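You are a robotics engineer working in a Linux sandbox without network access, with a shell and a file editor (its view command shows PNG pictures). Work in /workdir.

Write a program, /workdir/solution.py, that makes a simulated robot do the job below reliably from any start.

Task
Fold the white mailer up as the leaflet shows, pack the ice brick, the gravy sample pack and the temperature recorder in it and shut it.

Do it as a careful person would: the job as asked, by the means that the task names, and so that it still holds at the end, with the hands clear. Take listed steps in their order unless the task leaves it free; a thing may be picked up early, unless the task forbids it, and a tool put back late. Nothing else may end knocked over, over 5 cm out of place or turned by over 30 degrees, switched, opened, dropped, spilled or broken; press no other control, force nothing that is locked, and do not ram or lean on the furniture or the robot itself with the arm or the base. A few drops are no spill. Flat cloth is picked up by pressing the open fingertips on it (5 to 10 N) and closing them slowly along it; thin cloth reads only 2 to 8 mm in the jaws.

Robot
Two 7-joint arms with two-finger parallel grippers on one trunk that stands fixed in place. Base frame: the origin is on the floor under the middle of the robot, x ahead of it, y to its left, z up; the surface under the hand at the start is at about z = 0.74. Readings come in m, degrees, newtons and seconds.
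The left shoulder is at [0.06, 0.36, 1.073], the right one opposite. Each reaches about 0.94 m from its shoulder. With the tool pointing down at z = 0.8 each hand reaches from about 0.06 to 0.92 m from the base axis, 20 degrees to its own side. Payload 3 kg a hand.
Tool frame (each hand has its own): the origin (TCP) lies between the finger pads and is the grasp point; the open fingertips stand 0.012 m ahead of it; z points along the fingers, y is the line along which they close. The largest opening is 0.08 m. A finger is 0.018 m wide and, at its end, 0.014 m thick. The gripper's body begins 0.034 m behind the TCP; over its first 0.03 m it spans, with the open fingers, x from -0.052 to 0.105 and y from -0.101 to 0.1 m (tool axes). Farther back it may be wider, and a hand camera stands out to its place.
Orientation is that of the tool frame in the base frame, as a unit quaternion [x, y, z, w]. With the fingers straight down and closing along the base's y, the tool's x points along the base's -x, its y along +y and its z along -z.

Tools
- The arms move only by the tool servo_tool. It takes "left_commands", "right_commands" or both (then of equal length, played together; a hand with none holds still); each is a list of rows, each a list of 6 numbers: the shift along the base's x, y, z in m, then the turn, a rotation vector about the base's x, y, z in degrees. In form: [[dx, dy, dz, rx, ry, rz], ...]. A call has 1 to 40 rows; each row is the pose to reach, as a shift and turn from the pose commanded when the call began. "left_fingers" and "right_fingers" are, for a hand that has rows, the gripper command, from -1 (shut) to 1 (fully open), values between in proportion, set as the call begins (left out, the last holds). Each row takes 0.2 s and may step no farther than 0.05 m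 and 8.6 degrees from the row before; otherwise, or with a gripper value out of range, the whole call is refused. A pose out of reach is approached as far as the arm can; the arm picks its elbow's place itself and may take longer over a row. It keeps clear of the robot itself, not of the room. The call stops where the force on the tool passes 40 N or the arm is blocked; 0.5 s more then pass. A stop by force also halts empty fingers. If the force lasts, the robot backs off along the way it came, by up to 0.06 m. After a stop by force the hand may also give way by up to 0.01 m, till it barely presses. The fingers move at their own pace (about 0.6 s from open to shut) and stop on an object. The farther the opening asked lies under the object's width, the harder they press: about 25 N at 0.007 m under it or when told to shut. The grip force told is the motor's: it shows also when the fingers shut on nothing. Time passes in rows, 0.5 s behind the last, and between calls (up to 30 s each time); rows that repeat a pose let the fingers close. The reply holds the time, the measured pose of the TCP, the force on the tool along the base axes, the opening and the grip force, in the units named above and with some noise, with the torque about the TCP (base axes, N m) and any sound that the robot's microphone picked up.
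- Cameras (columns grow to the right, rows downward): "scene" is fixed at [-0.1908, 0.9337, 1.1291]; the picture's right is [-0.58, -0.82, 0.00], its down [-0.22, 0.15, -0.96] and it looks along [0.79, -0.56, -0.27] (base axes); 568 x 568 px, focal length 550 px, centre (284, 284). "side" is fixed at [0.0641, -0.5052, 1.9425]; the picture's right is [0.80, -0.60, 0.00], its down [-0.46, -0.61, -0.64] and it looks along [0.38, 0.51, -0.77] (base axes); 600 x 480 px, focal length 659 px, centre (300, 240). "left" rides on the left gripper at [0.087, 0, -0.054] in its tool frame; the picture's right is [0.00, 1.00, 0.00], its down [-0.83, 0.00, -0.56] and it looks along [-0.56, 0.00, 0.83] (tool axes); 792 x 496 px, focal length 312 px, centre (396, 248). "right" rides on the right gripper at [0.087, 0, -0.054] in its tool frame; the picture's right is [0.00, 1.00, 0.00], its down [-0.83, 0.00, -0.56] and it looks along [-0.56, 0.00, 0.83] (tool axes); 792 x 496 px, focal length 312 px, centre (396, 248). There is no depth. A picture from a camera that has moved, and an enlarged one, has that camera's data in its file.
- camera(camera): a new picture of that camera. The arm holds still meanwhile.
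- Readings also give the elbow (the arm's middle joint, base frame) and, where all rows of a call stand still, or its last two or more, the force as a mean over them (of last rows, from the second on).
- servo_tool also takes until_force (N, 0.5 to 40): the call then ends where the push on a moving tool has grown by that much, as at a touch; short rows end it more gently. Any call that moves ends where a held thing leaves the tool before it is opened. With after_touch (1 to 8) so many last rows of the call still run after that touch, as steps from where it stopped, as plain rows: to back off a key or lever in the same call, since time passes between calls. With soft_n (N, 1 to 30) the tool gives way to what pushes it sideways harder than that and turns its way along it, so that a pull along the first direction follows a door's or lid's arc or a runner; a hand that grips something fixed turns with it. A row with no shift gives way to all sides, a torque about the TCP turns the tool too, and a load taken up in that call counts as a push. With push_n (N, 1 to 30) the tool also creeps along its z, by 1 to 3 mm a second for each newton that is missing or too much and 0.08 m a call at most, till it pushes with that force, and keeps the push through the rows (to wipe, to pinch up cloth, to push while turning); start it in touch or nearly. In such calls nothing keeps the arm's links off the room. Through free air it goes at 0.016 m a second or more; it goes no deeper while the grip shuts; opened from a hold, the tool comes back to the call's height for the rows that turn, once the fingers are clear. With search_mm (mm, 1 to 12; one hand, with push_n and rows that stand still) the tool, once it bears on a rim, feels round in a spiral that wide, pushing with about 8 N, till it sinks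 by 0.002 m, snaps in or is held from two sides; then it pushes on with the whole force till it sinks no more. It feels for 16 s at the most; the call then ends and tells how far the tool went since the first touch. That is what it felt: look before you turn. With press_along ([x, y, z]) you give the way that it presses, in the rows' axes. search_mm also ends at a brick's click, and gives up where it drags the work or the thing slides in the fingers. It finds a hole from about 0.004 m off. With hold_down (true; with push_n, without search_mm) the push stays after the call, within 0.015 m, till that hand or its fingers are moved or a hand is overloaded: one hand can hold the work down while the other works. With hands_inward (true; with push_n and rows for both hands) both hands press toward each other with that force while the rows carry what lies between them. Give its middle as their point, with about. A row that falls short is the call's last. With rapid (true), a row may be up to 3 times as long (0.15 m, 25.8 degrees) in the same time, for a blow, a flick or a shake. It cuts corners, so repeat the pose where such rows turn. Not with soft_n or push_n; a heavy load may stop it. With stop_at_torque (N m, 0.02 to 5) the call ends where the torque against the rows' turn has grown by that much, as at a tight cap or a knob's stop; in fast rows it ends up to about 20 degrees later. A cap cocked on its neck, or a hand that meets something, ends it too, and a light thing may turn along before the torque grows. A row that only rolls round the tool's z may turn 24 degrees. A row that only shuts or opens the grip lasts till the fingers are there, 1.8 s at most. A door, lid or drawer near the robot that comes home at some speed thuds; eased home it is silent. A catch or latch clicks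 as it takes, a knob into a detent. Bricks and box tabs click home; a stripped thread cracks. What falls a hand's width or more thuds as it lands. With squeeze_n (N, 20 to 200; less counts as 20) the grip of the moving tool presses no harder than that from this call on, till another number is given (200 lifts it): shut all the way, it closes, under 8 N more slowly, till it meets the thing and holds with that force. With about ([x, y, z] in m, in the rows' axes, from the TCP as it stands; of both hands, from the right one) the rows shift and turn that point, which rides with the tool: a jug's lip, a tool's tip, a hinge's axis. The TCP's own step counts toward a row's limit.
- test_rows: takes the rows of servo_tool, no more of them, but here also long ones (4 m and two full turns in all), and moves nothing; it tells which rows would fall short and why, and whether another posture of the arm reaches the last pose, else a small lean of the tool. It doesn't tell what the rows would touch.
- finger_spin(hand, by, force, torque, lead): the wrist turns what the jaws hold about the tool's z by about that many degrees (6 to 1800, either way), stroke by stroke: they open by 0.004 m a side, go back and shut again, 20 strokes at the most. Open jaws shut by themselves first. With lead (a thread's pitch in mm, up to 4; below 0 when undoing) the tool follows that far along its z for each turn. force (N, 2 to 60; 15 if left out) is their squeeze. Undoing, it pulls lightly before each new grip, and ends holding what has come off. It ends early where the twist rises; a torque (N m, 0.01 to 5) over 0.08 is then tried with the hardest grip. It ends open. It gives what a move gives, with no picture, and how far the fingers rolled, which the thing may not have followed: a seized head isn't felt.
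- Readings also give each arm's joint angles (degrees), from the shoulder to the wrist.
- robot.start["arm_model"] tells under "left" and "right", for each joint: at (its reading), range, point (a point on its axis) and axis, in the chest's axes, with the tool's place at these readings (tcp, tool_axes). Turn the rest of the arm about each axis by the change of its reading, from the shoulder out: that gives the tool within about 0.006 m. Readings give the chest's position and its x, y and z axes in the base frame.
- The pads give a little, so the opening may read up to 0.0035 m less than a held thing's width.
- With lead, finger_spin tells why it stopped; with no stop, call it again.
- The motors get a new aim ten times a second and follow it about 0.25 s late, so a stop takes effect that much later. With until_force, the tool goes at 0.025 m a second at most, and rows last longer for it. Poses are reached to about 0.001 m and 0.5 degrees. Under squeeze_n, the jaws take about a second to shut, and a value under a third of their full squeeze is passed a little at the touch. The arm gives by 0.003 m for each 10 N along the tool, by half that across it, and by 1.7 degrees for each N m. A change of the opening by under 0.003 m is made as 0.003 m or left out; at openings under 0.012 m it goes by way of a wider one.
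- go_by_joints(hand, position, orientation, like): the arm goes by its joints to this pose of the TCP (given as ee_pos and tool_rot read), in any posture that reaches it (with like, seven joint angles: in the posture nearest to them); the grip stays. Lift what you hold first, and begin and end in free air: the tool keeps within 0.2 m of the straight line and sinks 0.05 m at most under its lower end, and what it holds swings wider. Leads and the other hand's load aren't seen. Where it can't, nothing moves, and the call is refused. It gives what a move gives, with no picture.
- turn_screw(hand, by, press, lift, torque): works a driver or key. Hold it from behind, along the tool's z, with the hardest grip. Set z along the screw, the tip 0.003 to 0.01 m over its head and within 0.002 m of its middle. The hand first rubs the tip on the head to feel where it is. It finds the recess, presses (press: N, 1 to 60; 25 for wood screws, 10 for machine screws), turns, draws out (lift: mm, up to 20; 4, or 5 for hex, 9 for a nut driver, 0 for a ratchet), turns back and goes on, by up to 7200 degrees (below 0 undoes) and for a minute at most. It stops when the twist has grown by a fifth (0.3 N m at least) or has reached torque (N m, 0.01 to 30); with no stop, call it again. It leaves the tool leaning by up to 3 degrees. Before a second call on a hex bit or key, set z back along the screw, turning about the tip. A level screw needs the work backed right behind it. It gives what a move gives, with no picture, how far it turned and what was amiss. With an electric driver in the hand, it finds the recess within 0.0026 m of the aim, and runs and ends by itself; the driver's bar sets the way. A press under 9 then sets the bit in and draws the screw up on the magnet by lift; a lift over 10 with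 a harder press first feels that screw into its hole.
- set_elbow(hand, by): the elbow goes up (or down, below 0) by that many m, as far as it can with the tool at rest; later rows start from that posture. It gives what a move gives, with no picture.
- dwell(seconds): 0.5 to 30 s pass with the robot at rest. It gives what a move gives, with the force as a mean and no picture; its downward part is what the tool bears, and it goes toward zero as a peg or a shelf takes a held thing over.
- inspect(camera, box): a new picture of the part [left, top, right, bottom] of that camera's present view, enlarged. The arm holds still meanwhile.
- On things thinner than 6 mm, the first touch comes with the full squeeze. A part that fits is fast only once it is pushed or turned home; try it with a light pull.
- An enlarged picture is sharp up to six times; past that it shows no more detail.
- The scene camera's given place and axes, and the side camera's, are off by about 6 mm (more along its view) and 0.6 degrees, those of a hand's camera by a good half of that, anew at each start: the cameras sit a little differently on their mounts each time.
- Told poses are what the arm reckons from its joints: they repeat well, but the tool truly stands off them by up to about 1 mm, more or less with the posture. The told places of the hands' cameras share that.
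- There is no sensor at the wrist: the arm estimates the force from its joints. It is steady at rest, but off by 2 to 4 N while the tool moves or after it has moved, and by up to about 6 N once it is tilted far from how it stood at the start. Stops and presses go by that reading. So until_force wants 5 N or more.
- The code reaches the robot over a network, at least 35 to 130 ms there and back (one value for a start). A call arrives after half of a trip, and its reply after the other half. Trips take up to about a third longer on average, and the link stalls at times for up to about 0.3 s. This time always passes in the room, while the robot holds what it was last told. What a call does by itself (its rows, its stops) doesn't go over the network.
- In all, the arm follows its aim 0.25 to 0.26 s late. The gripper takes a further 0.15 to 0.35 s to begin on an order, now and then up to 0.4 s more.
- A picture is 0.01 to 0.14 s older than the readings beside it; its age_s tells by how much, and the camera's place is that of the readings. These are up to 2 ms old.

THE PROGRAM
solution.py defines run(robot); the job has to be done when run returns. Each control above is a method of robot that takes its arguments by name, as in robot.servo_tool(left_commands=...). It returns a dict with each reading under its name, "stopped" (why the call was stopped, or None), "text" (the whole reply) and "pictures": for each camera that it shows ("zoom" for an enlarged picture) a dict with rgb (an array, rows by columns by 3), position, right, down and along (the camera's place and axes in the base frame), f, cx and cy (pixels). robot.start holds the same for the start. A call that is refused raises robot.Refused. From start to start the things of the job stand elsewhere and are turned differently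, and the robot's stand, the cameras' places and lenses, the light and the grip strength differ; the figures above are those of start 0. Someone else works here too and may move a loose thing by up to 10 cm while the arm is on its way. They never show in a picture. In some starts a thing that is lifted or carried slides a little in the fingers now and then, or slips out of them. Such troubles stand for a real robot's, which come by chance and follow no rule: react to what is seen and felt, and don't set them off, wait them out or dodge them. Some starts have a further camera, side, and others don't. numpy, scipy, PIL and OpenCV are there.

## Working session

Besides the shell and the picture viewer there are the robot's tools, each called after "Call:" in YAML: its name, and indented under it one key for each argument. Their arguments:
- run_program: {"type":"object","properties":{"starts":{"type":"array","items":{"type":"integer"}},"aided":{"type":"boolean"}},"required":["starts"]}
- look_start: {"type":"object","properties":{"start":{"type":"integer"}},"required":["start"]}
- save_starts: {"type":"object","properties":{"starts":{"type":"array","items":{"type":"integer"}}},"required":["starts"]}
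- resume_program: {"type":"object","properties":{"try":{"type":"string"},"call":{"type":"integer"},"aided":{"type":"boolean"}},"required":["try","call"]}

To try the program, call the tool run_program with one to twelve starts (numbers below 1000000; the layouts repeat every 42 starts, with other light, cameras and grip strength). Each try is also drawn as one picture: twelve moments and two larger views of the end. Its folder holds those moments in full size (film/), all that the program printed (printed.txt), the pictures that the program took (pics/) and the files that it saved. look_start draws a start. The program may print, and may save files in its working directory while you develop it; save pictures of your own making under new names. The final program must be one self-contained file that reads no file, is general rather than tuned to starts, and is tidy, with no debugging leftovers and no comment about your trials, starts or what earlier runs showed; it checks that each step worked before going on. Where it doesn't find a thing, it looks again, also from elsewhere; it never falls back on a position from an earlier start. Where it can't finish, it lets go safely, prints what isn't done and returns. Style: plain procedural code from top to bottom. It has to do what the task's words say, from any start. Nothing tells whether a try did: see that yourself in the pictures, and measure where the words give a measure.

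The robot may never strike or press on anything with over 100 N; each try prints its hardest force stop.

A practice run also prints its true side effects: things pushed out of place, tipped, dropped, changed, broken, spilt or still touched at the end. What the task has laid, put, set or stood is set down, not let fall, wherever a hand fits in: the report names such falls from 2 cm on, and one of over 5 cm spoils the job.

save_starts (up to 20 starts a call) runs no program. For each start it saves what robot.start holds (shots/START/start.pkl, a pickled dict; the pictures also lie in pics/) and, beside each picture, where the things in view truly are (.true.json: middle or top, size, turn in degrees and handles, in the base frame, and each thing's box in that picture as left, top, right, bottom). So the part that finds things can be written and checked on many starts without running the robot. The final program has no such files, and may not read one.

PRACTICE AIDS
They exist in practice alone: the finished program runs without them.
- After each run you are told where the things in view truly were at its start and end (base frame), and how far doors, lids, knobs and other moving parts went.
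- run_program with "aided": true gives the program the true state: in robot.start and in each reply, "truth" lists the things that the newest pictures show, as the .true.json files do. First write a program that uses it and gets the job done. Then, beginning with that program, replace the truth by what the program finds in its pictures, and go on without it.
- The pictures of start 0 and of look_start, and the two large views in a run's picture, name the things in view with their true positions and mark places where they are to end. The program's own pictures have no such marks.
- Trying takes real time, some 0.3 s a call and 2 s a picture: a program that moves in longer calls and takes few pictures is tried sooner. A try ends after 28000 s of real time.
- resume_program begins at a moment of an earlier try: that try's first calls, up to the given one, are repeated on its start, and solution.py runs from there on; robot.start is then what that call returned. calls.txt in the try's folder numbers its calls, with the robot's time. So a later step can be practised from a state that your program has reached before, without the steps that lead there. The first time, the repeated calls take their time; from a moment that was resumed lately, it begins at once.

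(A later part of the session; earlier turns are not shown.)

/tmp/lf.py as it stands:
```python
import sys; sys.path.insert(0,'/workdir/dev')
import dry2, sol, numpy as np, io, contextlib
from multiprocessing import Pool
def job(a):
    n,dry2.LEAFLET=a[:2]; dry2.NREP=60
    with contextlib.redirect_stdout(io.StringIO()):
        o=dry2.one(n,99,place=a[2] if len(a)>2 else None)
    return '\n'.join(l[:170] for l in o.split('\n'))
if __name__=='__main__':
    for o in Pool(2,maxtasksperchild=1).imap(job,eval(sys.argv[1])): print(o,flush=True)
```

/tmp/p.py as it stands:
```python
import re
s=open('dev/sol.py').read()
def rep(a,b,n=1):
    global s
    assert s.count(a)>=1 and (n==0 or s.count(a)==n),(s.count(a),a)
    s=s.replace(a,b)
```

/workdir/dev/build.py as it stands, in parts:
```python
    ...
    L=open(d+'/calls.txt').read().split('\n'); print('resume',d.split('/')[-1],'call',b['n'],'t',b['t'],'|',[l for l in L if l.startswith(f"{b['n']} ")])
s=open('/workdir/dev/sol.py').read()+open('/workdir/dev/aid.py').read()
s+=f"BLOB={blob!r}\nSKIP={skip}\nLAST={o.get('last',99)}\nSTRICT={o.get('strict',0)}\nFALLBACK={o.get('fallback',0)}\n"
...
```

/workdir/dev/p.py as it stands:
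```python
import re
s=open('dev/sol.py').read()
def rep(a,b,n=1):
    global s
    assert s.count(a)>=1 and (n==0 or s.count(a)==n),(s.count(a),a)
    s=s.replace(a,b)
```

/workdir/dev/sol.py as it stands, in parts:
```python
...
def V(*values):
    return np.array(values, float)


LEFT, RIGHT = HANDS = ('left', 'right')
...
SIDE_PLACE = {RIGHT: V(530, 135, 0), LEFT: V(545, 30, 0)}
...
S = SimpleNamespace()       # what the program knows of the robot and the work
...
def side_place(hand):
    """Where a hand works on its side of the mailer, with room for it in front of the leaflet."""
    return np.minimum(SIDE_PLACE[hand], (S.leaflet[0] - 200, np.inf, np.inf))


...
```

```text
truly, parts that move: white mailer lid turns from 90 (shut) to 0 (open) degrees: -0 at the start, -1.1 to 91.3 on the way, 91.3 at the end; white mailer back wall turns from 90 (shut) to 0 (open) degrees: -0 at the start, -0 to 155.2 on the way, 91 at the end; white mailer left lid wing turns from 90 (shut) to 0 (open) degrees: 0 at the start, 0 to 155.9 on the way, 92.5 at the end; white mailer left back ear turns from 90 (shut) to 0 (open) degrees: 0 at the start, -55.4 to 137.4 on the way, 89.5 at the end; white mailer tuck flap turns from 90 (shut) to 0 (open) degrees: -0 at the start, -0 to 112.9 on the way, 88.3 at the end; white mailer right lid wing turns from 90 (shut) to 0 (open) degrees: 0 at the start, -6.3 to 158.1 on the way, 94 at the end; white mailer right back ear turns from 90 (shut) to 0 (open) degrees: 0 at the start, -55.4 to 137.4 on the way, 89.5 at the end; white mailer left outer wall turns from 90 (shut) to 0 (open) degrees: -0 at the start, -0.8 to 90.4 on the way, 89.6 at the end
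The mailer is folded, packed and shut.

start 73: the program ran to its end; ended at 1120 s after 439 calls; force stops 0; side effects: none; picture: runs/092_start73/film.png
truly, at the start (base frame, m): white mailer middle [0.508, 0.097, 0.741], turned -98.0 degrees; ice brick middle [0.511, -0.283, 0.748], turned 71.0 degrees; white mailer inside top [0.512, 0.097, 0.743], turned -98.0 degrees; gravy sample pack middle [0.623, -0.141, 0.748], turned 111.0 degrees; temperature recorder middle [0.695, -0.317, 0.748], turned 165.0 degrees; white mailer right inner wall middle [0.479, -0.109, 0.741], turned to 0.0 degrees (shut 90.0, open 0.0); white mailer right wall top middle [0.484, -0.072, 0.741], turned to 0.0 degrees (shut 90.0, open 0.0); white mailer left back ear middle [0.617, 0.204, 0.741], turned to 0.0 degrees (shut 90.0, open 0.0); white mailer left lid wing middle [0.708, 0.183, 0.741], turned to 0.0 degrees (shut 90.0, open 0.0); white mailer right outer wall middle [0.489, -0.034, 0.741], turned to -0.0 degrees (shut 90.0, open 0.0); white mailer right back ear middle [0.582, -0.036, 0.741], turned to 0.0 degrees (shut 90.0, open 0.0); white mailer left outer wall middle [0.527, 0.229, 0.741], turned to -0.0 degrees (shut 90.0, open 0.0); white mailer back wall middle [0.601, 0.084, 0.741], turned to -0.0 degrees (shut 90.0, open 0.0); white mailer left wall top middle [0.532, 0.267, 0.741], turned to 0.0 degrees (shut 90.0, open 0.0); white mailer lid middle [0.692, 0.071, 0.741], turned to -0.0 degrees (shut 90.0, open 0.0); white mailer left inner wall middle [0.538, 0.303, 0.741], turned to 0.0 degrees (shut 90.0, open 0.0)
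truly, at the end (base frame, m): white mailer middle [0.557, 0.082, 0.741], turned -91.0 degrees; ice brick middle [0.56, 0.109, 0.751], turned 1.0 degrees; white mailer inside top [0.561, 0.082, 0.743], turned -91.0 degrees; gravy sample pack middle [0.56, 0.052, 0.751], turned -2.0 degrees; temperature recorder middle [0.561, 0.08, 0.768], turned 179.0 degrees; white mailer left wall top middle [0.559, 0.177, 0.811], turned to 88.9 degrees (shut 90.0, open 0.0); white mailer left front ear middle [0.526, 0.178, 0.775], turned to 89.5 degrees (shut 90.0, open 0.0); white mailer left outer wall middle [0.559, 0.18, 0.776], turned to 89.6 degrees (shut 90.0, open 0.0); white mailer left inner wall middle [0.559, 0.173, 0.777], turned to 90.5 degrees (shut 90.0, open 0.0); white mailer left lid wing middle [0.56, 0.167, 0.783], turned to 93.2 degrees (shut 90.0, open 0.0); white mailer left back ear middle [0.591, 0.176, 0.774], turned to 89.5 degrees (shut 90.0, open 0.0); white mailer lid middle [0.557, 0.082, 0.808], turned to 91.3 degrees (shut 90.0, open 0.0); white mailer front wall middle [0.497, 0.083, 0.776], turned to 89.3 degrees (shut 90.0, open 0.0); white mailer tuck flap middle [0.5, 0.083, 0.775], turned to 88.3 degrees (shut 90.0, open 0.0)
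truly, parts that move: white mailer right inner wall turns from 90 (shut) to 0 (open) degrees: 0 at the start, 0 to 109.6 on the way, 93.2 at the end; white mailer right wall top turns from 90 (shut) to 0 (open) degrees: 0 at the start, 0 to 98.7 on the way, 86.2 at the end; white mailer left back ear turns from 90 (shut) to 0 (open) degrees: 0 at the start, -53.6 to 139.7 on the way, 89.5 at the end; white mailer left lid wing turns from 90 (shut) to 0 (open) degrees: 0 at the start, 0 to 156.8 on the way, 93.2 at the end; white mailer right outer wall turns from 90 (shut) to 0 (open) degrees: -0 at the start, -3.8 to 90.4 on the way, 89.6 at the end; white mailer right back ear turns from 90 (shut) to 0 (open) degrees: 0 at the start, -53.6 to 133.7 on the way, 89.5 at the end; white mailer left outer wall turns from 90 (shut) to 0 (open) degrees: -0 at the start, -0.5 to 90.4 on the way, 89.6 at the end; white mailer back wall turns from 90 (shut) to 0 (open) degrees: -0 at the start, -0 to 154.7 on the way, 91 at the end
The mailer is folded, packed and shut.

start 65: the program ran to its end; ended at 1217 s after 486 calls; force stops 0; side effects: none; picture: runs/092_start65/film.png
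truly, at the start (base frame, m): white mailer middle [0.544, 0.304, 0.741], turned -103.0 degrees; ice brick middle [0.507, -0.107, 0.748], turned -28.0 degrees; white mailer inside top [0.548, 0.304, 0.743], turned -103.0 degrees; gravy sample pack middle [0.654, -0.045, 0.748], turned 4.0 degrees; temperature recorder middle [0.662, 0.064, 0.748], turned -71.0 degrees; white mailer front wall middle [0.453, 0.325, 0.741], turned to 0.0 degrees (shut 90.0, open 0.0); white mailer back wall middle [0.635, 0.284, 0.741], turned to -0.0 degrees (shut 90.0, open 0.0); white mailer left outer wall middle [0.573, 0.434, 0.741], turned to -0.0 degrees (shut 90.0, open 0.0); white mailer left front ear middle [0.481, 0.443, 0.741], turned to -0.0 degrees (shut 90.0, open 0.0); white mailer left back ear middle [0.661, 0.402, 0.741], turned to 0.0 degrees (shut 90.0, open 0.0); white mailer left wall top middle [0.582, 0.471, 0.741], turned to 0.0 degrees (shut 90.0, open 0.0); white mailer right outer wall middle [0.515, 0.175, 0.741], turned to -0.0 degrees (shut 90.0, open 0.0); white mailer right front ear middle [0.427, 0.206, 0.741], turned to -0.0 degrees (shut 90.0, open 0.0); white mailer right back ear middle [0.607, 0.166, 0.741], turned to 0.0 degrees (shut 90.0, open 0.0); white mailer left inner wall middle [0.59, 0.507, 0.741], turned to 0.0 degrees (shut 90.0, open 0.0); white mailer right wall top middle [0.506, 0.138, 0.741], turned to 0.0 degrees (shut 90.0, open 0.0)
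truly, at the end (base frame, m): white mailer middle [0.556, 0.082, 0.741], turned -91.0 degrees; ice brick middle [0.559, 0.108, 0.751], turned 1.0 degrees; white mailer inside top [0.56, 0.082, 0.743], turned -91.0 degrees; gravy sample pack middle [0.559, 0.055, 0.751], turned 0.0 degrees; temperature recorder middle [0.56, 0.08, 0.768], turned 178.0 degrees; white mailer left wall top middle [0.558, 0.177, 0.811], turned to 89.1 degrees (shut 90.0, open 0.0); white mailer left front ear middle [0.525, 0.178, 0.775], turned to 89.5 degrees (shut 90.0, open 0.0); white mailer left outer wall middle [0.558, 0.18, 0.776], turned to 89.6 degrees (shut 90.0, open 0.0); white mailer left lid wing middle [0.559, 0.168, 0.782], turned to 92.4 degrees (shut 90.0, open 0.0); white mailer left inner wall middle [0.558, 0.173, 0.777], turned to 90.3 degrees (shut 90.0, open 0.0); white mailer left back ear middle [0.59, 0.176, 0.774], turned to 89.5 degrees (shut 90.0, open 0.0); white mailer lid middle [0.556, 0.082, 0.808], turned to 91.3 degrees (shut 90.0, open 0.0); white mailer front wall middle [0.497, 0.083, 0.776], turned to 89.3 degrees (shut 90.0, open 0.0); white mailer tuck flap middle [0.5, 0.083, 0.775], turned to 88.4 degrees (shut 90.0, open 0.0)
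truly, parts that move: white mailer front wall turns from 90 (shut) to 0 (open) degrees: 0 at the start, 0 to 109.6 on the way, 89.3 at the end; white mailer back wall turns from 90 (shut) to 0 (open) degrees: -0 at the start, -0 to 156 on the way, 91 at the end; white mailer left outer wall turns from 90 (shut) to 0 (open) degrees: -0 at the start, -0.8 to 90.4 on the way, 89.6 at the end; white mailer left front ear turns from 90 (shut) to 0 (open) degrees: -0 at the start, -0 to 145.6 on the way, 89.5 at the end; white mailer left back ear turns from 90 (shut) to 0 (open) degrees: 0 at the start, -58.3 to 139 on the way, 89.5 at the end; white mailer left wall top turns from 90 (shut) to 0 (open) degrees: 0 at the start, -0.5 to 99.6 on the way, 89.1 at the end; white mailer right outer wall turns from 90 (shut) to 0 (open) degrees: -0 at the start, -3.1 to 90.4 on the way, 89.6 at the end; white mailer right front ear turns from 90 (shut) to 0 (open) degrees: -0 at the start, -0 to 141 on the way, 89.5 at the end
The mailer is folded, packed and shut.

start 42: the program ran to its end; ended at 1200 s after 478 calls; force stops 0; side effects: none; picture: runs/092_start42/film.png
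truly, at the start (base frame, m): white mailer middle [0.456, 0.249, 0.741], turned -90.0 degrees; ice brick middle [0.724, -0.153, 0.748], turned 23.0 degrees; white mailer inside top [0.46, 0.249, 0.743], turned -90.0 degrees; gravy sample pack middle [0.674, -0.015, 0.748], turned -146.0 degrees; temperature recorder middle [0.45, -0.114, 0.748], turned -122.0 degrees; white mailer left back ear middle [0.547, 0.37, 0.741], turned to 0.0 degrees (shut 90.0, open 0.0); white mailer back wall middle [0.549, 0.249, 0.741], turned to -0.0 degrees (shut 90.0, open 0.0); white mailer left lid wing middle [0.641, 0.362, 0.741], turned to 0.0 degrees (shut 90.0, open 0.0); white mailer lid middle [0.641, 0.249, 0.741], turned to -0.0 degrees (shut 90.0, open 0.0); white mailer left outer wall middle [0.455, 0.382, 0.741], turned to -0.0 degrees (shut 90.0, open 0.0); white mailer left wall top middle [0.455, 0.42, 0.741], turned to 0.0 degrees (shut 90.0, open 0.0); white mailer left inner wall middle [0.455, 0.457, 0.741], turned to 0.0 degrees (shut 90.0, open 0.0); white mailer tuck flap middle [0.729, 0.25, 0.741], turned to -0.0 degrees (shut 90.0, open 0.0); white mailer right back ear middle [0.548, 0.128, 0.741], turned to 0.0 degrees (shut 90.0, open 0.0); white mailer right lid wing middle [0.642, 0.137, 0.741], turned to 0.0 degrees (shut 90.0, open 0.0); white mailer right inner wall middle [0.457, 0.041, 0.741], turned to 0.0 degrees (shut 90.0, open 0.0)
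truly, at the end (base frame, m): white mailer middle [0.555, 0.081, 0.741], turned -91.0 degrees; ice brick middle [0.558, 0.107, 0.751], turned 0.0 degrees; white mailer inside top [0.559, 0.081, 0.743], turned -91.0 degrees; gravy sample pack middle [0.558, 0.053, 0.751], turned 179.0 degrees; temperature recorder middle [0.56, 0.08, 0.768], turned 179.0 degrees; white mailer left wall top middle [0.558, 0.176, 0.811], turned to 89.3 degrees (shut 90.0, open 0.0); white mailer left front ear middle [0.525, 0.177, 0.775], turned to 89.5 degrees (shut 90.0, open 0.0); white mailer left outer wall middle [0.558, 0.179, 0.776], turned to 89.6 degrees (shut 90.0, open 0.0); white mailer left inner wall middle [0.558, 0.172, 0.777], turned to 90.1 degrees (shut 90.0, open 0.0); white mailer left lid wing middle [0.559, 0.166, 0.783], turned to 94.4 degrees (shut 90.0, open 0.0); white mailer left back ear middle [0.59, 0.175, 0.774], turned to 89.5 degrees (shut 90.0, open 0.0); white mailer lid middle [0.556, 0.081, 0.808], turned to 91.5 degrees (shut 90.0, open 0.0); white mailer front wall middle [0.496, 0.082, 0.776], turned to 89.4 degrees (shut 90.0, open 0.0); white mailer tuck flap middle [0.499, 0.082, 0.775], turned to 88.1 degrees (shut 90.0, open 0.0)
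truly, parts that move: white mailer left back ear turns from 90 (shut) to 0 (open) degrees: 0 at the start, -53.9 to 138.8 on the way, 89.5 at the end; white mailer back wall turns from 90 (shut) to 0 (open) degrees: -0 at the start, -0 to 154.7 on the way, 90.8 at the end; white mailer left lid wing turns from 90 (shut) to 0 (open) degrees: 0 at the start, 0 to 158.6 on the way, 94.4 at the end; white mailer lid turns from 90 (shut) to 0 (open) degrees: -0 at the start, -1.2 to 91.5 on the way, 91.5 at the end; white mailer left outer wall turns from 90 (shut) to 0 (open) degrees: -0 at the start, -0.8 to 90.4 on the way, 89.6 at the end; white mailer left wall top turns from 90 (shut) to 0 (open) degrees: 0 at the start, -0.5 to 99.6 on the way, 89.3 at the end; white mailer left inner wall turns from 90 (shut) to 0 (open) degrees: 0 at the start, 0 to 108 on the way, 90.1 at the end; white mailer tuck flap turns from 90 (shut) to 0 (open) degrees: -0 at the start, -0 to 112.8 on the way, 88.1 at the end
The mailer is folded, packed and shut.

start 43: the program ran to its end; ended at 1175 s after 469 calls; force stops 0; side effects: none; picture: runs/092_start43/film.png
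truly, at the start (base frame, m): white mailer middle [0.435, 0.2, 0.741], turned -102.0 degrees; ice brick middle [0.402, -0.209, 0.748], turned -109.0 degrees; white mailer inside top [0.439, 0.199, 0.743], turned -102.0 degrees; gravy sample pack middle [0.566, -0.284, 0.748], turned 21.0 degrees; temperature recorder middle [0.577, -0.107, 0.748], turned -46.0 degrees; white mailer lid middle [0.616, 0.162, 0.741], turned to -0.0 degrees (shut 90.0, open 0.0); white mailer back wall middle [0.527, 0.181, 0.741], turned to -0.0 degrees (shut 90.0, open 0.0); white mailer left lid wing middle [0.64, 0.272, 0.741], turned to 0.0 degrees (shut 90.0, open 0.0); white mailer left back ear middle [0.55, 0.3, 0.741], turned to 0.0 degrees (shut 90.0, open 0.0); white mailer tuck flap middle [0.703, 0.143, 0.741], turned to -0.0 degrees (shut 90.0, open 0.0); white mailer right lid wing middle [0.593, 0.051, 0.741], turned to 0.0 degrees (shut 90.0, open 0.0); white mailer right back ear middle [0.5, 0.062, 0.741], turned to 0.0 degrees (shut 90.0, open 0.0); white mailer left outer wall middle [0.463, 0.33, 0.741], turned to -0.0 degrees (shut 90.0, open 0.0); white mailer left wall top middle [0.47, 0.367, 0.741], turned to 0.0 degrees (shut 90.0, open 0.0); white mailer right inner wall middle [0.392, -0.004, 0.741], turned to 0.0 degrees (shut 90.0, open 0.0); white mailer right outer wall middle [0.407, 0.07, 0.741], turned to -0.0 degrees (shut 90.0, open 0.0)
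truly, at the end (base frame, m): white mailer middle [0.53, 0.081, 0.741], turned -89.0 degrees; ice brick middle [0.533, 0.108, 0.751], turned -179.0 degrees; white mailer inside top [0.534, 0.081, 0.743], turned -89.0 degrees; gravy sample pack middle [0.533, 0.052, 0.751], turned 0.0 degrees; temperature recorder middle [0.535, 0.08, 0.768], turned 0.0 degrees; white mailer left wall top middle [0.53, 0.176, 0.811], turned to 89.2 degrees (shut 90.0, open 0.0); white mailer left front ear middle [0.497, 0.176, 0.775], turned to 89.5 degrees (shut 90.0, open 0.0); white mailer left outer wall middle [0.53, 0.18, 0.776], turned to 89.6 degrees (shut 90.0, open 0.0); white mailer left lid wing middle [0.531, 0.167, 0.782], turned to 92.8 degrees (shut 90.0, open 0.0); white mailer left inner wall middle [0.53, 0.172, 0.777], turned to 90.3 degrees (shut 90.0, open 0.0); white mailer left back ear middle [0.562, 0.176, 0.774], turned to 89.5 degrees (shut 90.0, open 0.0); white mailer lid middle [0.531, 0.081, 0.808], turned to 91.3 degrees (shut 90.0, open 0.0); white mailer front wall middle [0.471, 0.081, 0.776], turned to 89.3 degrees (shut 90.0, open 0.0); white mailer tuck flap middle [0.474, 0.081, 0.775], turned to 88.4 degrees (shut 90.0, open 0.0); leaflet middle [0.857, 0.461, 0.873], turned -93.0 degrees; white mailer back wall middle [0.589, 0.082, 0.776], turned to 91.0 degrees (shut 90.0, open 0.0)
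truly, parts that move: white mailer lid turns from 90 (shut) to 0 (open) degrees: -0 at the start, -1.7 to 91.3 on the way, 91.3 at the end; white mailer back wall turns from 90 (shut) to 0 (open) degrees: -0 at the start, -0.1 to 155 on the way, 91 at the end; white mailer left lid wing turns from 90 (shut) to 0 (open) degrees: 0 at the start, 0 to 156.2 on the way, 92.8 at the end; white mailer left back ear turns from 90 (shut) to 0 (open) degrees: 0 at the start, -54.7 to 137.3 on the way, 89.5 at the end; white mailer tuck flap turns from 90 (shut) to 0 (open) degrees: -0 at the start, -0 to 110.9 on the way, 88.4 at the end; white mailer right lid wing turns from 90 (shut) to 0 (open) degrees: 0 at the start, -1.5 to 156.9 on the way, 93.6 at the end; white mailer right back ear turns from 90 (shut) to 0 (open) degrees: 0 at the start, -54.7 to 135.3 on the way, 89.5 at the end; white mailer left outer wall turns from 90 (shut) to 0 (open) degrees: -0 at the start, -0.8 to 90.4 on the way, 89.6 at the end
The mailer is folded, packed and shut.

start 46: the program ran to its end; ended at 1204 s after 491 calls; force stops 0; side effects: none; picture: runs/092_start46/film.png
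truly, at the start (base frame, m): white mailer middle [0.382, 0.284, 0.741], turned -72.0 degrees; ice brick middle [0.665, -0.132, 0.748], turned 112.0 degrees; white mailer inside top [0.386, 0.285, 0.743], turned -72.0 degrees; gravy sample pack middle [0.471, -0.058, 0.748], turned 14.0 degrees; temperature recorder middle [0.328, -0.091, 0.748], turned 66.0 degrees; white mailer left lid wing middle [0.523, 0.449, 0.741], turned to 0.0 degrees (shut 90.0, open 0.0); white mailer lid middle [0.558, 0.342, 0.741], turned to -0.0 degrees (shut 90.0, open 0.0); white mailer right inner wall middle [0.447, 0.086, 0.741], turned to 0.0 degrees (shut 90.0, open 0.0); white mailer left back ear middle [0.431, 0.428, 0.741], turned to 0.0 degrees (shut 90.0, open 0.0); white mailer back wall middle [0.471, 0.313, 0.741], turned to -0.0 degrees (shut 90.0, open 0.0); white mailer tuck flap middle [0.642, 0.369, 0.741], turned to -0.0 degrees (shut 90.0, open 0.0); white mailer right wall top middle [0.435, 0.121, 0.741], turned to 0.0 degrees (shut 90.0, open 0.0); white mailer left outer wall middle [0.34, 0.41, 0.741], turned to -0.0 degrees (shut 90.0, open 0.0); white mailer right lid wing middle [0.593, 0.235, 0.741], turned to 0.0 degrees (shut 90.0, open 0.0); white mailer right outer wall middle [0.423, 0.157, 0.741], turned to -0.0 degrees (shut 90.0, open 0.0); white mailer left wall top middle [0.328, 0.446, 0.741], turned to 0.0 degrees (shut 90.0, open 0.0)
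truly, at the end (base frame, m): white mailer middle [0.481, 0.084, 0.741], turned -91.0 degrees; ice brick middle [0.484, 0.112, 0.751], turned 1.0 degrees; white mailer inside top [0.485, 0.084, 0.743], turned -91.0 degrees; gravy sample pack middle [0.486, 0.057, 0.751], turned -2.0 degrees; temperature recorder middle [0.485, 0.086, 0.768], turned -1.0 degrees; white mailer left wall top middle [0.483, 0.179, 0.811], turned to 89.0 degrees (shut 90.0, open 0.0); white mailer left outer wall middle [0.483, 0.182, 0.776], turned to 89.6 degrees (shut 90.0, open 0.0); white mailer left front ear middle [0.45, 0.179, 0.775], turned to 89.5 degrees (shut 90.0, open 0.0); white mailer left lid wing middle [0.484, 0.17, 0.782], turned to 92.7 degrees (shut 90.0, open 0.0); white mailer left inner wall middle [0.483, 0.175, 0.777], turned to 90.4 degrees (shut 90.0, open 0.0); white mailer left back ear middle [0.515, 0.178, 0.774], turned to 89.5 degrees (shut 90.0, open 0.0); white mailer lid middle [0.481, 0.084, 0.808], turned to 91.3 degrees (shut 90.0, open 0.0); leaflet middle [0.801, 0.575, 0.873], turned -87.0 degrees; white mailer front wall middle [0.422, 0.085, 0.776], turned to 89.3 degrees (shut 90.0, open 0.0); white mailer tuck flap middle [0.425, 0.085, 0.775], turned to 88.3 degrees (shut 90.0, open 0.0); white mailer back wall middle [0.539, 0.083, 0.776], turned to 91.0 degrees (shut 90.0, open 0.0)
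truly, parts that move: white mailer left lid wing turns from 90 (shut) to 0 (open) degrees: 0 at the start, 0 to 156.2 on the way, 92.7 at the end; white mailer lid turns from 90 (shut) to 0 (open) degrees: -0 at the start, -0.7 to 91.3 on the way, 91.3 at the end; white mailer right inner wall turns from 90 (shut) to 0 (open) degrees: 0 at the start, 0 to 108 on the way, 90.8 at the end; white mailer left back ear turns from 90 (shut) to 0 (open) degrees: 0 at the start, -53.2 to 137.7 on the way, 89.5 at the end; white mailer back wall turns from 90 (shut) to 0 (open) degrees: -0 at the start, -0 to 154.6 on the way, 91 at the end; white mailer tuck flap turns from 90 (shut) to 0 (open) degrees: -0 at the start, -0 to 112.4 on the way, 88.3 at the end; white mailer right wall top turns from 90 (shut) to 0 (open) degrees: 0 at the start, 0 to 99.3 on the way, 88.6 at the end; white mailer left outer wall turns from 90 (shut) to 0 (open) degrees: -0 at the start, -0.8 to 90.4 on the way, 89.6 at the end
Setback: the gravy sample pack is not in the fingers
The mailer is folded, packed and shut.

start 47: the program ran to its end; ended at 1197 s after 467 calls; force stops 0; side effects: none; picture: runs/092_start47/film.png
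truly, at the start (base frame, m): white mailer middle [0.47, 0.168, 0.741], turned -79.0 degrees; ice brick middle [0.391, -0.245, 0.748], turned 51.0 degrees; white mailer inside top [0.474, 0.169, 0.743], turned -79.0 degrees; gravy sample pack middle [0.512, -0.143, 0.748], turned 165.0 degrees; temperature recorder middle [0.649, -0.168, 0.748], turned 138.0 degrees; white mailer back wall middle [0.562, 0.186, 0.741], turned to -0.0 degrees (shut 90.0, open 0.0); white mailer left back ear middle [0.538, 0.305, 0.741], turned to 0.0 degrees (shut 90.0, open 0.0); white mailer left outer wall middle [0.445, 0.299, 0.741], turned to -0.0 degrees (shut 90.0, open 0.0); white mailer lid middle [0.652, 0.204, 0.741], turned to -0.0 degrees (shut 90.0, open 0.0); white mailer front wall middle [0.379, 0.15, 0.741], turned to 0.0 degrees (shut 90.0, open 0.0); white mailer left wall top middle [0.438, 0.336, 0.741], turned to 0.0 degrees (shut 90.0, open 0.0); white mailer right back ear middle [0.584, 0.067, 0.741], turned to 0.0 degrees (shut 90.0, open 0.0); white mailer left lid wing middle [0.631, 0.314, 0.741], turned to 0.0 degrees (shut 90.0, open 0.0); white mailer left front ear middle [0.357, 0.27, 0.741], turned to -0.0 degrees (shut 90.0, open 0.0); white mailer right outer wall middle [0.496, 0.038, 0.741], turned to -0.0 degrees (shut 90.0, open 0.0); white mailer left inner wall middle [0.431, 0.373, 0.741], turned to 0.0 degrees (shut 90.0, open 0.0)
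truly, at the end (base frame, m): white mailer middle [0.549, 0.081, 0.741], turned -92.0 degrees; ice brick middle [0.552, 0.11, 0.751], turned 1.0 degrees; white mailer inside top [0.553, 0.081, 0.743], turned -92.0 degrees; gravy sample pack middle [0.551, 0.055, 0.751], turned 179.0 degrees; temperature recorder middle [0.552, 0.083, 0.768], turned 179.0 degrees; white mailer left wall top middle [0.551, 0.177, 0.811], turned to 89.5 degrees (shut 90.0, open 0.0); white mailer left front ear middle [0.518, 0.177, 0.775], turned to 89.5 degrees (shut 90.0, open 0.0); white mailer left outer wall middle [0.551, 0.18, 0.776], turned to 89.6 degrees (shut 90.0, open 0.0); white mailer left lid wing middle [0.552, 0.167, 0.782], turned to 92.4 degrees (shut 90.0, open 0.0); white mailer left inner wall middle [0.551, 0.173, 0.777], turned to 89.9 degrees (shut 90.0, open 0.0); white mailer left back ear middle [0.583, 0.176, 0.774], turned to 89.5 degrees (shut 90.0, open 0.0); white mailer lid middle [0.549, 0.081, 0.808], turned to 91.4 degrees (shut 90.0, open 0.0); white mailer front wall middle [0.489, 0.083, 0.776], turned to 89.4 degrees (shut 90.0, open 0.0); white mailer tuck flap middle [0.492, 0.083, 0.775], turned to 88.2 degrees (shut 90.0, open 0.0)
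truly, parts that move: white mailer back wall turns from 90 (shut) to 0 (open) degrees: -0 at the start, -0 to 155.4 on the way, 90.9 at the end; white mailer left back ear turns from 90 (shut) to 0 (open) degrees: 0 at the start, -56 to 139.4 on the way, 89.5 at the end; white mailer left outer wall turns from 90 (shut) to 0 (open) degrees: -0 at the start, -0.8 to 90.4 on the way, 89.6 at the end; white mailer lid turns from 90 (shut) to 0 (open) degrees: -0 at the start, -0.7 to 91.4 on the way, 91.4 at the end; white mailer front wall turns from 90 (shut) to 0 (open) degrees: 0 at the start, 0 to 108.2 on the way, 89.4 at the end; white mailer left wall top turns from 90 (shut) to 0 (open) degrees: 0 at the start, -0.5 to 99.7 on the way, 89.5 at the end; white mailer right back ear turns from 90 (shut) to 0 (open) degrees: 0 at the start, -56 to 133.9 on the way, 89.5 at the end; white mailer left lid wing turns from 90 (shut) to 0 (open) degrees: 0 at the start, 0 to 155.7 on the way, 92.4 at the end
The mailer is folded, packed and shut.

start 49: the program ran to its end; ended at 1202 s after 468 calls; force stops 0; side effects: none; picture: runs/092_start49/film.png
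truly, at the start (base frame, m): white mailer middle [0.543, 0.179, 0.741], turned 172.0 degrees; ice brick middle [0.464, -0.238, 0.748], turned -20.0 degrees; white mailer inside top [0.542, 0.175, 0.743], turned 172.0 degrees; gravy sample pack middle [0.641, -0.198, 0.748], turned 37.0 degrees; temperature recorder middle [0.754, -0.03, 0.748], turned -61.0 degrees; white mailer front wall middle [0.555, 0.272, 0.741], turned to 0.0 degrees (shut 90.0, open 0.0); white mailer tuck flap middle [0.507, -0.092, 0.741], turned to -0.0 degrees (shut 90.0, open 0.0); white mailer right outer wall middle [0.411, 0.197, 0.741], turned to -0.0 degrees (shut 90.0, open 0.0); white mailer right front ear middle [0.435, 0.287, 0.741], turned to -0.0 degrees (shut 90.0, open 0.0); white mailer back wall middle [0.531, 0.086, 0.741], turned to -0.0 degrees (shut 90.0, open 0.0); white mailer left lid wing middle [0.63, -0.02, 0.741], turned to 0.0 degrees (shut 90.0, open 0.0); white mailer right wall top middle [0.374, 0.202, 0.741], turned to -0.0 degrees (shut 90.0, open 0.0); white mailer right back ear middle [0.411, 0.104, 0.741], turned to 0.0 degrees (shut 90.0, open 0.0); white mailer left outer wall middle [0.675, 0.162, 0.741], turned to -0.0 degrees (shut 90.0, open 0.0); white mailer right inner wall middle [0.337, 0.207, 0.741], turned to -0.0 degrees (shut 90.0, open 0.0); white mailer left front ear middle [0.675, 0.255, 0.741], turned to -0.0 degrees (shut 90.0, open 0.0)
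truly, at the end (base frame, m): white mailer middle [0.529, 0.085, 0.741], turned -91.0 degrees; ice brick middle [0.532, 0.114, 0.751], turned 0.0 degrees; white mailer inside top [0.533, 0.085, 0.743], turned -91.0 degrees; gravy sample pack middle [0.532, 0.058, 0.751], turned -1.0 degrees; temperature recorder middle [0.532, 0.086, 0.768], turned 179.0 degrees; white mailer left wall top middle [0.531, 0.18, 0.811], turned to 89.0 degrees (shut 90.0, open 0.0); white mailer left front ear middle [0.498, 0.181, 0.775], turned to 89.5 degrees (shut 90.0, open 0.0); white mailer left outer wall middle [0.531, 0.183, 0.776], turned to 89.6 degrees (shut 90.0, open 0.0); white mailer left lid wing middle [0.532, 0.172, 0.782], turned to 89.2 degrees (shut 90.0, open 0.0); white mailer left inner wall middle [0.531, 0.176, 0.777], turned to 90.4 degrees (shut 90.0, open 0.0); white mailer left back ear middle [0.563, 0.179, 0.774], turned to 89.5 degrees (shut 90.0, open 0.0); white mailer lid middle [0.529, 0.085, 0.808], turned to 91.3 degrees (shut 90.0, open 0.0); white mailer front wall middle [0.47, 0.086, 0.776], turned to 89.4 degrees (shut 90.0, open 0.0); white mailer tuck flap middle [0.473, 0.086, 0.775], turned to 88.3 degrees (shut 90.0, open 0.0); white mailer back wall middle [0.587, 0.084, 0.776], turned to 91.0 degrees (shut 90.0, open 0.0); leaflet middle [0.841, 0.57, 0.873], turned -86.0 degrees
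truly, parts that move: white mailer front wall turns from 90 (shut) to 0 (open) degrees: 0 at the start, 0 to 109.4 on the way, 89.4 at the end; white mailer tuck flap turns from 90 (shut) to 0 (open) degrees: -0 at the start, -0 to 112 on the way, 88.3 at the end; white mailer right outer wall turns from 90 (shut) to 0 (open) degrees: -0 at the start, -4 to 90.4 on the way, 89.6 at the end; white mailer right front ear turns from 90 (shut) to 0 (open) degrees: -0 at the start, -0 to 145.8 on the way, 89.5 at the end; white mailer back wall turns from 90 (shut) to 0 (open) degrees: -0 at the start, -0 to 155.2 on the way, 91 at the end; white mailer left lid wing turns from 90 (shut) to 0 (open) degrees: 0 at the start, 0 to 155.9 on the way, 89.2 at the end; white mailer right wall top turns from 90 (shut) to 0 (open) degrees: -0 at the start, -0 to 99.4 on the way, 87.2 at the end; white mailer right back ear turns from 90 (shut) to 0 (open) degrees: 0 at the start, -55.5 to 138.1 on the way, 89.5 at the end
The mailer is folded, packed and shut.

start 52: the program ran to its end; ended at 1182 s after 468 calls; force stops 0; side effects: none; picture: runs/092_start52/film.png
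truly, at the start (base frame, m): white mailer middle [0.626, 0.175, 0.741], turned -52.0 degrees; ice brick middle [0.56, -0.026, 0.748], turned 167.0 degrees; white mailer inside top [0.629, 0.177, 0.743], turned -52.0 degrees; gravy sample pack middle [0.547, -0.136, 0.748], turned 18.0 degrees; temperature recorder middle [0.837, -0.057, 0.748], turned 33.0 degrees; white mailer left outer wall middle [0.545, 0.28, 0.741], turned to -0.0 degrees (shut 90.0, open 0.0); white mailer left wall top middle [0.522, 0.31, 0.741], turned to 0.0 degrees (shut 90.0, open 0.0); white mailer left inner wall middle [0.499, 0.339, 0.741], turned to 0.0 degrees (shut 90.0, open 0.0); white mailer left front ear middle [0.479, 0.214, 0.741], turned to -0.0 degrees (shut 90.0, open 0.0); white mailer left back ear middle [0.625, 0.327, 0.741], turned to 0.0 degrees (shut 90.0, open 0.0); white mailer front wall middle [0.553, 0.118, 0.741], turned to 0.0 degrees (shut 90.0, open 0.0); white mailer back wall middle [0.7, 0.232, 0.741], turned to -0.0 degrees (shut 90.0, open 0.0); white mailer right front ear middle [0.628, 0.023, 0.741], turned to -0.0 degrees (shut 90.0, open 0.0); white mailer left lid wing middle [0.704, 0.378, 0.741], turned to 0.0 degrees (shut 90.0, open 0.0); white mailer right inner wall middle [0.754, 0.01, 0.741], turned to 0.0 degrees (shut 90.0, open 0.0); white mailer right wall top middle [0.731, 0.04, 0.741], turned to 0.0 degrees (shut 90.0, open 0.0)
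truly, at the end (base frame, m): white mailer middle [0.551, 0.083, 0.741], turned -90.0 degrees; ice brick middle [0.552, 0.113, 0.751], turned 180.0 degrees; white mailer inside top [0.555, 0.083, 0.743], turned -90.0 degrees; gravy sample pack middle [0.553, 0.056, 0.751], turned 0.0 degrees; temperature recorder middle [0.555, 0.084, 0.768], turned 0.0 degrees; white mailer left wall top middle [0.551, 0.178, 0.811], turned to 88.7 degrees (shut 90.0, open 0.0); white mailer left front ear middle [0.518, 0.178, 0.775], turned to 89.5 degrees (shut 90.0, open 0.0); white mailer left outer wall middle [0.551, 0.182, 0.776], turned to 89.6 degrees (shut 90.0, open 0.0); white mailer left inner wall middle [0.551, 0.175, 0.777], turned to 90.7 degrees (shut 90.0, open 0.0); white mailer left lid wing middle [0.552, 0.169, 0.783], turned to 93.3 degrees (shut 90.0, open 0.0); white mailer left back ear middle [0.583, 0.178, 0.774], turned to 89.5 degrees (shut 90.0, open 0.0); white mailer lid middle [0.551, 0.083, 0.808], turned to 91.3 degrees (shut 90.0, open 0.0); white mailer front wall middle [0.492, 0.083, 0.776], turned to 89.4 degrees (shut 90.0, open 0.0); white mailer tuck flap middle [0.495, 0.083, 0.775], turned to 88.3 degrees (shut 90.0, open 0.0)
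truly, parts that move: white mailer left outer wall turns from 90 (shut) to 0 (open) degrees: -0 at the start, -0.4 to 90.4 on the way, 89.6 at the end; white mailer left wall top turns from 90 (shut) to 0 (open) degrees: 0 at the start, -0.5 to 99.6 on the way, 88.7 at the end; white mailer left inner wall turns from 90 (shut) to 0 (open) degrees: 0 at the start, 0 to 108.1 on the way, 90.7 at the end; white mailer left front ear turns from 90 (shut) to 0 (open) degrees: -0 at the start, -0 to 146.9 on the way, 89.5 at the end; white mailer left back ear turns from 90 (shut) to 0 (open) degrees: 0 at the start, -53.4 to 137.8 on the way, 89.5 at the end; white mailer front wall turns from 90 (shut) to 0 (open) degrees: 0 at the start, 0 to 108.1 on the way, 89.4 at the end; white mailer back wall turns from 90 (shut) to 0 (open) degrees: -0 at the start, -0 to 154.6 on the way, 91 at the end; white mailer right front ear turns from 90 (shut) to 0 (open) degrees: -0 at the start, -0 to 144.6 on the way, 89.5 at the end
The mailer is folded, packed and shut.

start 54: the program ran to its end; ended at 1183 s after 472 calls; force stops 0; side effects: none; picture: runs/092_start54/film.png
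truly, at the start (base frame, m): white mailer middle [0.607, 0.291, 0.741], turned -19.0 degrees; ice brick middle [0.527, -0.122, 0.748], turned 42.0 degrees; white mailer inside top [0.609, 0.295, 0.743], turned -19.0 degrees; gravy sample pack middle [0.632, 0.064, 0.748], turned 117.0 degrees; temperature recorder middle [0.743, 0.052, 0.748], turned 27.0 degrees; white mailer left front ear middle [0.463, 0.242, 0.741], turned to -0.0 degrees (shut 90.0, open 0.0); white mailer left outer wall middle [0.481, 0.333, 0.741], turned to -0.0 degrees (shut 90.0, open 0.0); white mailer left wall top middle [0.445, 0.345, 0.741], turned to -0.0 degrees (shut 90.0, open 0.0); white mailer left inner wall middle [0.41, 0.357, 0.741], turned to -0.0 degrees (shut 90.0, open 0.0); white mailer front wall middle [0.578, 0.203, 0.741], turned to 0.0 degrees (shut 90.0, open 0.0); white mailer left back ear middle [0.522, 0.417, 0.741], turned to 0.0 degrees (shut 90.0, open 0.0); white mailer back wall middle [0.637, 0.38, 0.741], turned to -0.0 degrees (shut 90.0, open 0.0); white mailer left lid wing middle [0.56, 0.503, 0.741], turned to 0.0 degrees (shut 90.0, open 0.0); white mailer right front ear middle [0.693, 0.165, 0.741], turned to -0.0 degrees (shut 90.0, open 0.0); white mailer right outer wall middle [0.734, 0.249, 0.741], turned to -0.0 degrees (shut 90.0, open 0.0); white mailer lid middle [0.666, 0.467, 0.741], turned to -0.0 degrees (shut 90.0, open 0.0)
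truly, at the end (base frame, m): white mailer middle [0.56, 0.095, 0.741], turned -92.0 degrees; ice brick middle [0.563, 0.108, 0.751], turned 1.0 degrees; white mailer inside top [0.564, 0.095, 0.743], turned -92.0 degrees; gravy sample pack middle [0.561, 0.052, 0.751], turned -3.0 degrees; temperature recorder middle [0.564, 0.095, 0.768], turned -2.0 degrees; white mailer left wall top middle [0.563, 0.19, 0.811], turned to 89.1 degrees (shut 90.0, open 0.0); white mailer left front ear middle [0.53, 0.191, 0.775], turned to 89.5 degrees (shut 90.0, open 0.0); white mailer left outer wall middle [0.563, 0.193, 0.776], turned to 89.6 degrees (shut 90.0, open 0.0); white mailer left lid wing middle [0.565, 0.182, 0.782], turned to 89.2 degrees (shut 90.0, open 0.0); white mailer left inner wall middle [0.563, 0.186, 0.777], turned to 90.3 degrees (shut 90.0, open 0.0); white mailer left back ear middle [0.595, 0.189, 0.774], turned to 89.5 degrees (shut 90.0, open 0.0); white mailer lid middle [0.561, 0.095, 0.808], turned to 91.4 degrees (shut 90.0, open 0.0); white mailer front wall middle [0.501, 0.097, 0.776], turned to 89.4 degrees (shut 90.0, open 0.0); white mailer tuck flap middle [0.504, 0.097, 0.775], turned to 88.2 degrees (shut 90.0, open 0.0); white mailer back wall middle [0.619, 0.093, 0.776], turned to 90.9 degrees (shut 90.0, open 0.0)
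truly, parts that move: white mailer left front ear turns from 90 (shut) to 0 (open) degrees: -0 at the start, -0 to 147.4 on the way, 89.5 at the end; white mailer left outer wall turns from 90 (shut) to 0 (open) degrees: -0 at the start, -0.8 to 90.8 on the way, 89.6 at the end; white mailer left wall top turns from 90 (shut) to 0 (open) degrees: -0 at the start, -0.4 to 99.5 on the way, 89.1 at the end; white mailer left inner wall turns from 90 (shut) to 0 (open) degrees: -0 at the start, -0 to 108.1 on the way, 90.3 at the end; white mailer front wall turns from 90 (shut) to 0 (open) degrees: 0 at the start, 0 to 107.2 on the way, 89.4 at the end; white mailer left back ear turns from 90 (shut) to 0 (open) degrees: 0 at the start, -56.3 to 138.1 on the way, 89.5 at the end; white mailer back wall turns from 90 (shut) to 0 (open) degrees: -0 at the start, -0 to 155.4 on the way, 90.9 at the end; white mailer left lid wing turns from 90 (shut) to 0 (open) degrees: 0 at the start, 0 to 156.9 on the way, 89.2 at the end
Setback: stopped in row 6 (right hand): the held thing left the tool; the commanded pose is now the measured one
The mailer is folded, packed and shut.
```

```bash
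cd /workdir; grep -n 'held thing\|WITHDRAW\|^P \|^== 1[2-9]\|FAILED' runs/092_start54/log.txt | sed -E 's/ j\[[^]]*\]//' | cut -c1-150; grep '^V' runs/092_start54/log.txt | tail -14 | cut -c1-110; echo; grep 'held thing\|^I \|^== 1[2-9]\|^== 1 ' runs/092_start66/log.txt | grep -v WITHDRAW| sed -E 's/ j\[[^]]*\]//; s/ STOP.*/ STOP/' | cut -c1-120 | tail -32
```

```text
343: #297 741s servo roll_side:1384 l7 m[-3.9 82.3 46. ] F[-0.4 1.3 0.7] g33.3/1 STOP stopped in row 5 (left hand): the held thing left the tool; the 
375:== 12 pack ('ice brick',) after call 323 t=786.5
395:P ice brick True
397:== 13 pack ('gravy sample pack',) after call 340 t=822.6
416:P gravy sample pack True
418:== 14 pack ('temperature recorder',) after call 356 t=857.6
427: #364 872s servo pack:922 r14 m[-29.2 -211.2 112. ] F[0.8 -0.5 0.4] g28.2/0 STOP stopped in row 6 (right hand): the held thing left the tool; the 
428:WITHDRAW Setback('stopped in row 6 (right hand): the held thing left the tool; the commanded pose is now the measured one')
440:P temperature recorder False
441:CHECK is_packed FAILED
464:P temperature recorder True
466:== 15 settle_contents () after call 393 t=925.0
467:== 16 fold_tuck () after call 393 t=925.0
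492:== 17 fold_wing ('right',) after call 413 t=980.3
506:== 18 fold_wing ('left',) after call 423 t=1019.4
533:== 19 shut_lid () after call 445 t=1093.7
558:WITHDRAW None
V r ok a0.87/169 4s at[555.1 95.6 -2.6] moved[7.9 14. -2.5]
V r ok a0.90/160 1s at[555.2 96.5 -2.7] moved[0.1 1. -0.1]
V r ok a0.89/164 1s at[555. 96.2 -2.7] moved[-0.2 -0.3 0.1]
V r ok a0.90/163 1s at[555.2 96.6 -2.8] moved[0.2 0.4 -0.1]
V l ok a0.94/233 3s at[554.8 94.3 -2.6] moved[-0.4 -2.3 0.2]
V r ok a0.77/150 3s at[560.4 96.6 -3.3] moved[5.5 2.2 -0.7] back=90 lid=-1
V r ok a0.69/169 4s at[558.6 94.8 -2.2] moved[-1.8 -1.8 1.1] lid=-1 tuck=57
V r ok a0.74/171 3s at[559.5 95.8 -2.4] moved[0.9 1.1 -0.2] back=90 lid=-1
V r ok a0.74/175 4s at[559.1 95.9 -2.1] moved[-0.3 0.1 0.3] lid=-1 Rw=92
V r ok a0.86/226 1s at[559.1 94.9 -2.4] moved[-0. -1. -0.3]
V l ok a0.92/165 1s at[559. 94.6 -2.6] moved[-0.1 -0.4 -0.2] back=90 lid=-0
V l ok a0.92/162 2s at[558.8 94.6 -2.8] moved[-0.2 0.1 -0.1] lid=0 Lw=87
V r ok a0.87/222 1s at[559.5 96.2 -2.7] moved[0.7 1.5 0.1] back=90 lid=0
V r ok a0.91/174 2s at[559.8 96.1 -1.7] moved[0.4 -0.1 1. ] lid=86

I ice brick [456.  -77.6  78.9]
I gravy sample pack [593.2 -44.5  60.6]
I temperature recorder [ 735.  -112.4  175.1]
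== 1 clear_table () after call 12 t=25.3
I temperature recorder [ 734.5 -112.3  175.3]
I ice brick [456.1 -77.5  78.2]
 #29 62s servo move_aside:890 r10 m[275.5 -430.1 48.5] F[1.5 -0.2 -1.7] g43.7/0 STOP
I ice brick [ 532.4 -170.2   38.7]
I ice brick [ 532.1 -170.5   38.7]
I ice brick [ 596.  -195.8   40.1]
I ice brick [ 596.5 -196.7   39.6]
I gravy sample pack [592.7 -44.6  59.3]
== 12 pack ('ice brick',) after call 378 t=884.1
I ice brick [ 604.7 -250.1  179.9]
 #386 900s servo pack:922 r15 m[-7.6 -116.8 111.6] F[-0.1 -1.9 0.2] g42.3/0 STOP
I ice brick [534.9 -68.1  -0.8]
I ice brick [534.9 -68.2 180. ]
== 13 pack ('gravy sample pack',) after call 439 t=1004.7
I gravy sample pack [ 754.5 -250.     0.1]
 #446 1021s servo pack:920 r10 m[58.9 -349.7 48.8] F[2.2 -1.3 -0.4] g43.4/0 STOP
I gravy sample pack [ 668.5 -191.2  178.2]
I gravy sample pack [ 663.4 -191.2  176.8]
== 14 pack ('temperature recorder',) after call 473 t=1076.8
I temperature recorder [ 455.7 -250.1  180.2]
== 15 settle_contents () after call 488 t=1109.5
== 16 fold_tuck () after call 515 t=1160.4
== 17 fold_wing ('right',) after call 535 t=1216.2
== 18 fold_wing ('left',) after call 545 t=1255.2
== 19 shut_lid () after call 566 t=1329.6
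```

```bash
cd /workdir; python3 - <<'E'
import glob,numpy as np,cv2
F=sorted(glob.glob('runs/092_start68/film/*.png')); I=[cv2.imread(f) for f in F]
cv2.imwrite('/tmp/a.png',I[0]); print([f.split('/')[-1] for f in F])
E
grep -h '^==' runs/092_start68/log.txt | cut -c1-60 | sed -n 3,13p; grep CAL runs/092_start68/log.txt runs/092_start64/log.txt| sed 's/{.*}//'
```

```text
['00_0s.png', '01_46s.png', '02_82s.png', '03_128s.png', '04_183s.png', '05_260s.png', '06_373s.png', '07_524s.png', '08_727s.png', '09_852s.png', '10_1000s.png', '11_1167s.png']
== 2 raise_front () after call 33 t=65.5
== 3 crease_back () after call 68 t=154.1
== 4 fold_back () after call 115 t=260.0
== 5 fold_ears ('right',) after call 154 t=372.7
== 6 fold_ears ('left',) after call 187 t=464.0
== 7 raise_side ('left',) after call 216 t=548.4
== 8 raise_side ('right',) after call 227 t=579.4
== 9 roll_side ('right',) after call 254 t=642.6
== 10 roll_side ('left',) after call 277 t=708.2
== 11 stand_tray () after call 308 t=778.0
== 12 pack ('ice brick',) after call 320 t=799.2
runs/092_start68/log.txt:CAL True [362.4 145.2   1.2] None  1.0 table [ 304. -536.] leaflet [716. 260.]
runs/092_start64/log.txt:CAL True [443.6 189.7 -33. ] None  0.99 table [ 304. -556.] leaflet [692. 148.]
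```

View /tmp/a.png

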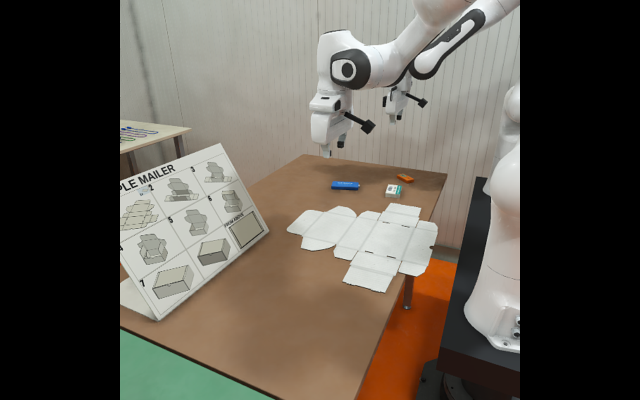

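```bash
cd /workdir; python3 - <<'E'
exec(open('/workdir/dev/p.py').read())
rep('''    """Where a hand works on its side of the mailer, with room for it in front of the leaflet."""
    return np.minimum(SIDE_PLACE[hand], (S.leaflet[0] - 200, np.inf, np.inf))
''','''    """Where a hand works on its side of the mailer. The left one needs room in front of the leaflet."""
    x, y, turn = SIDE_PLACE[hand]
    return V(min(x, S.leaflet[0] - 218) if hand == LEFT else x, y, turn)
''')
open('/workdir/dev/sol.py','w').write(s)
E
OMP_NUM_THREADS=1 python3 /tmp/lf.py "[(22,(688,148)),(26,(704,260))]" | grep -v 'press:39\|press:40\|unpress' | cut -c1-100; python3 -m pyflakes dev/sol.py 2>&1 | head; grep -n '#' dev/sol.py | grep -v '# ------' | cut -c1-190 | sed -E 's/^([0-9]+):.*#/\1 #/'; awk 'length>135' dev/sol.py | wc -l
```

```text
start 22 [444. 190. -33.] calls 339 t 963
  swing_ear:1296<fold_ears:1309 left leaflet 23 body2
start 26 [361. 145.   1.] calls 329 t 945
  go_home:373<fold_back:1276 left leaflet 24 cam
  swing_ear:1296<fold_ears:1309 left leaflet 25 body2
  roll_side:1384 arm 8 j6/l7 row 14/15 [ 48.  24. -15. 137.  18.  20.  18.] [ 21.  22.  17. 139. -24
python3.13: No module named pyflakes
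30 # from the TCP to the fingertips
33 # angle of the upper arm's roll joint
38 # from the middle of the floor to the creases of the front and the back wall
40 # height of the walls
42 # how far from its middle a hand pinches the front wall
44 # Where the arms reach the mailer well for each part of the work.
50 # Each item's size, and its place in the mailer: X, Y and the height that it lies on.
54 # an item is gripped this far toward its front end, which keeps the hand off the lid
56 # what the program knows of the robot and the work
397 # A pressing arm also pushes away from its shoulder: slant the press against that, then trim what is left.
756 # label down, the gravy pack is plain white and known by its shape alone
888 # The item rolls upright between the pads, but keeps the hand's lean about the line along which they close.
914 # by the wall the hand has no room
931 # only against the back wall does it leave room for the tuck flap
977 # A wall that leans more than the hand is caught farther from its crease.
980 # takes the camera down inside a raised side wall
1102 # A slight lean to the side lets a single corner slide on the table.
1162 # beyond the table the fingers feel nothing, and may catch on its edge
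1186 # passes the holding hand's camera
1224 # too near for the left wrist
1231 # however far the floor got, it is laid down again
1374 # keeps the hand off the tip of the lid's wing
1388 # the tabs catch on the floor; each new bite takes them farther
1
```

```bash
cd /workdir; python3 - <<'E'
import ast,re
s=open('dev/sol.py').read(); t=ast.parse(s)
names=[n.name for n in t.body if isinstance(n,(ast.FunctionDef,ast.ClassDef))]+[x.id for n in t.body if isinstance(n,ast.Assign) for tt in n.targets for x in ast.walk(tt) if isinstance(x,ast.Name)]
print('unused',[n for n in names if len(re.findall(r'\b'+n+r'\b',s))<2]); print([w for w in('truth','open(','pickle','aided') if w in s])
E
cp dev/sol.py dev/sol_093.py; cp dev/sol.py solution.py
```

```text
unused ['run']
[]
```

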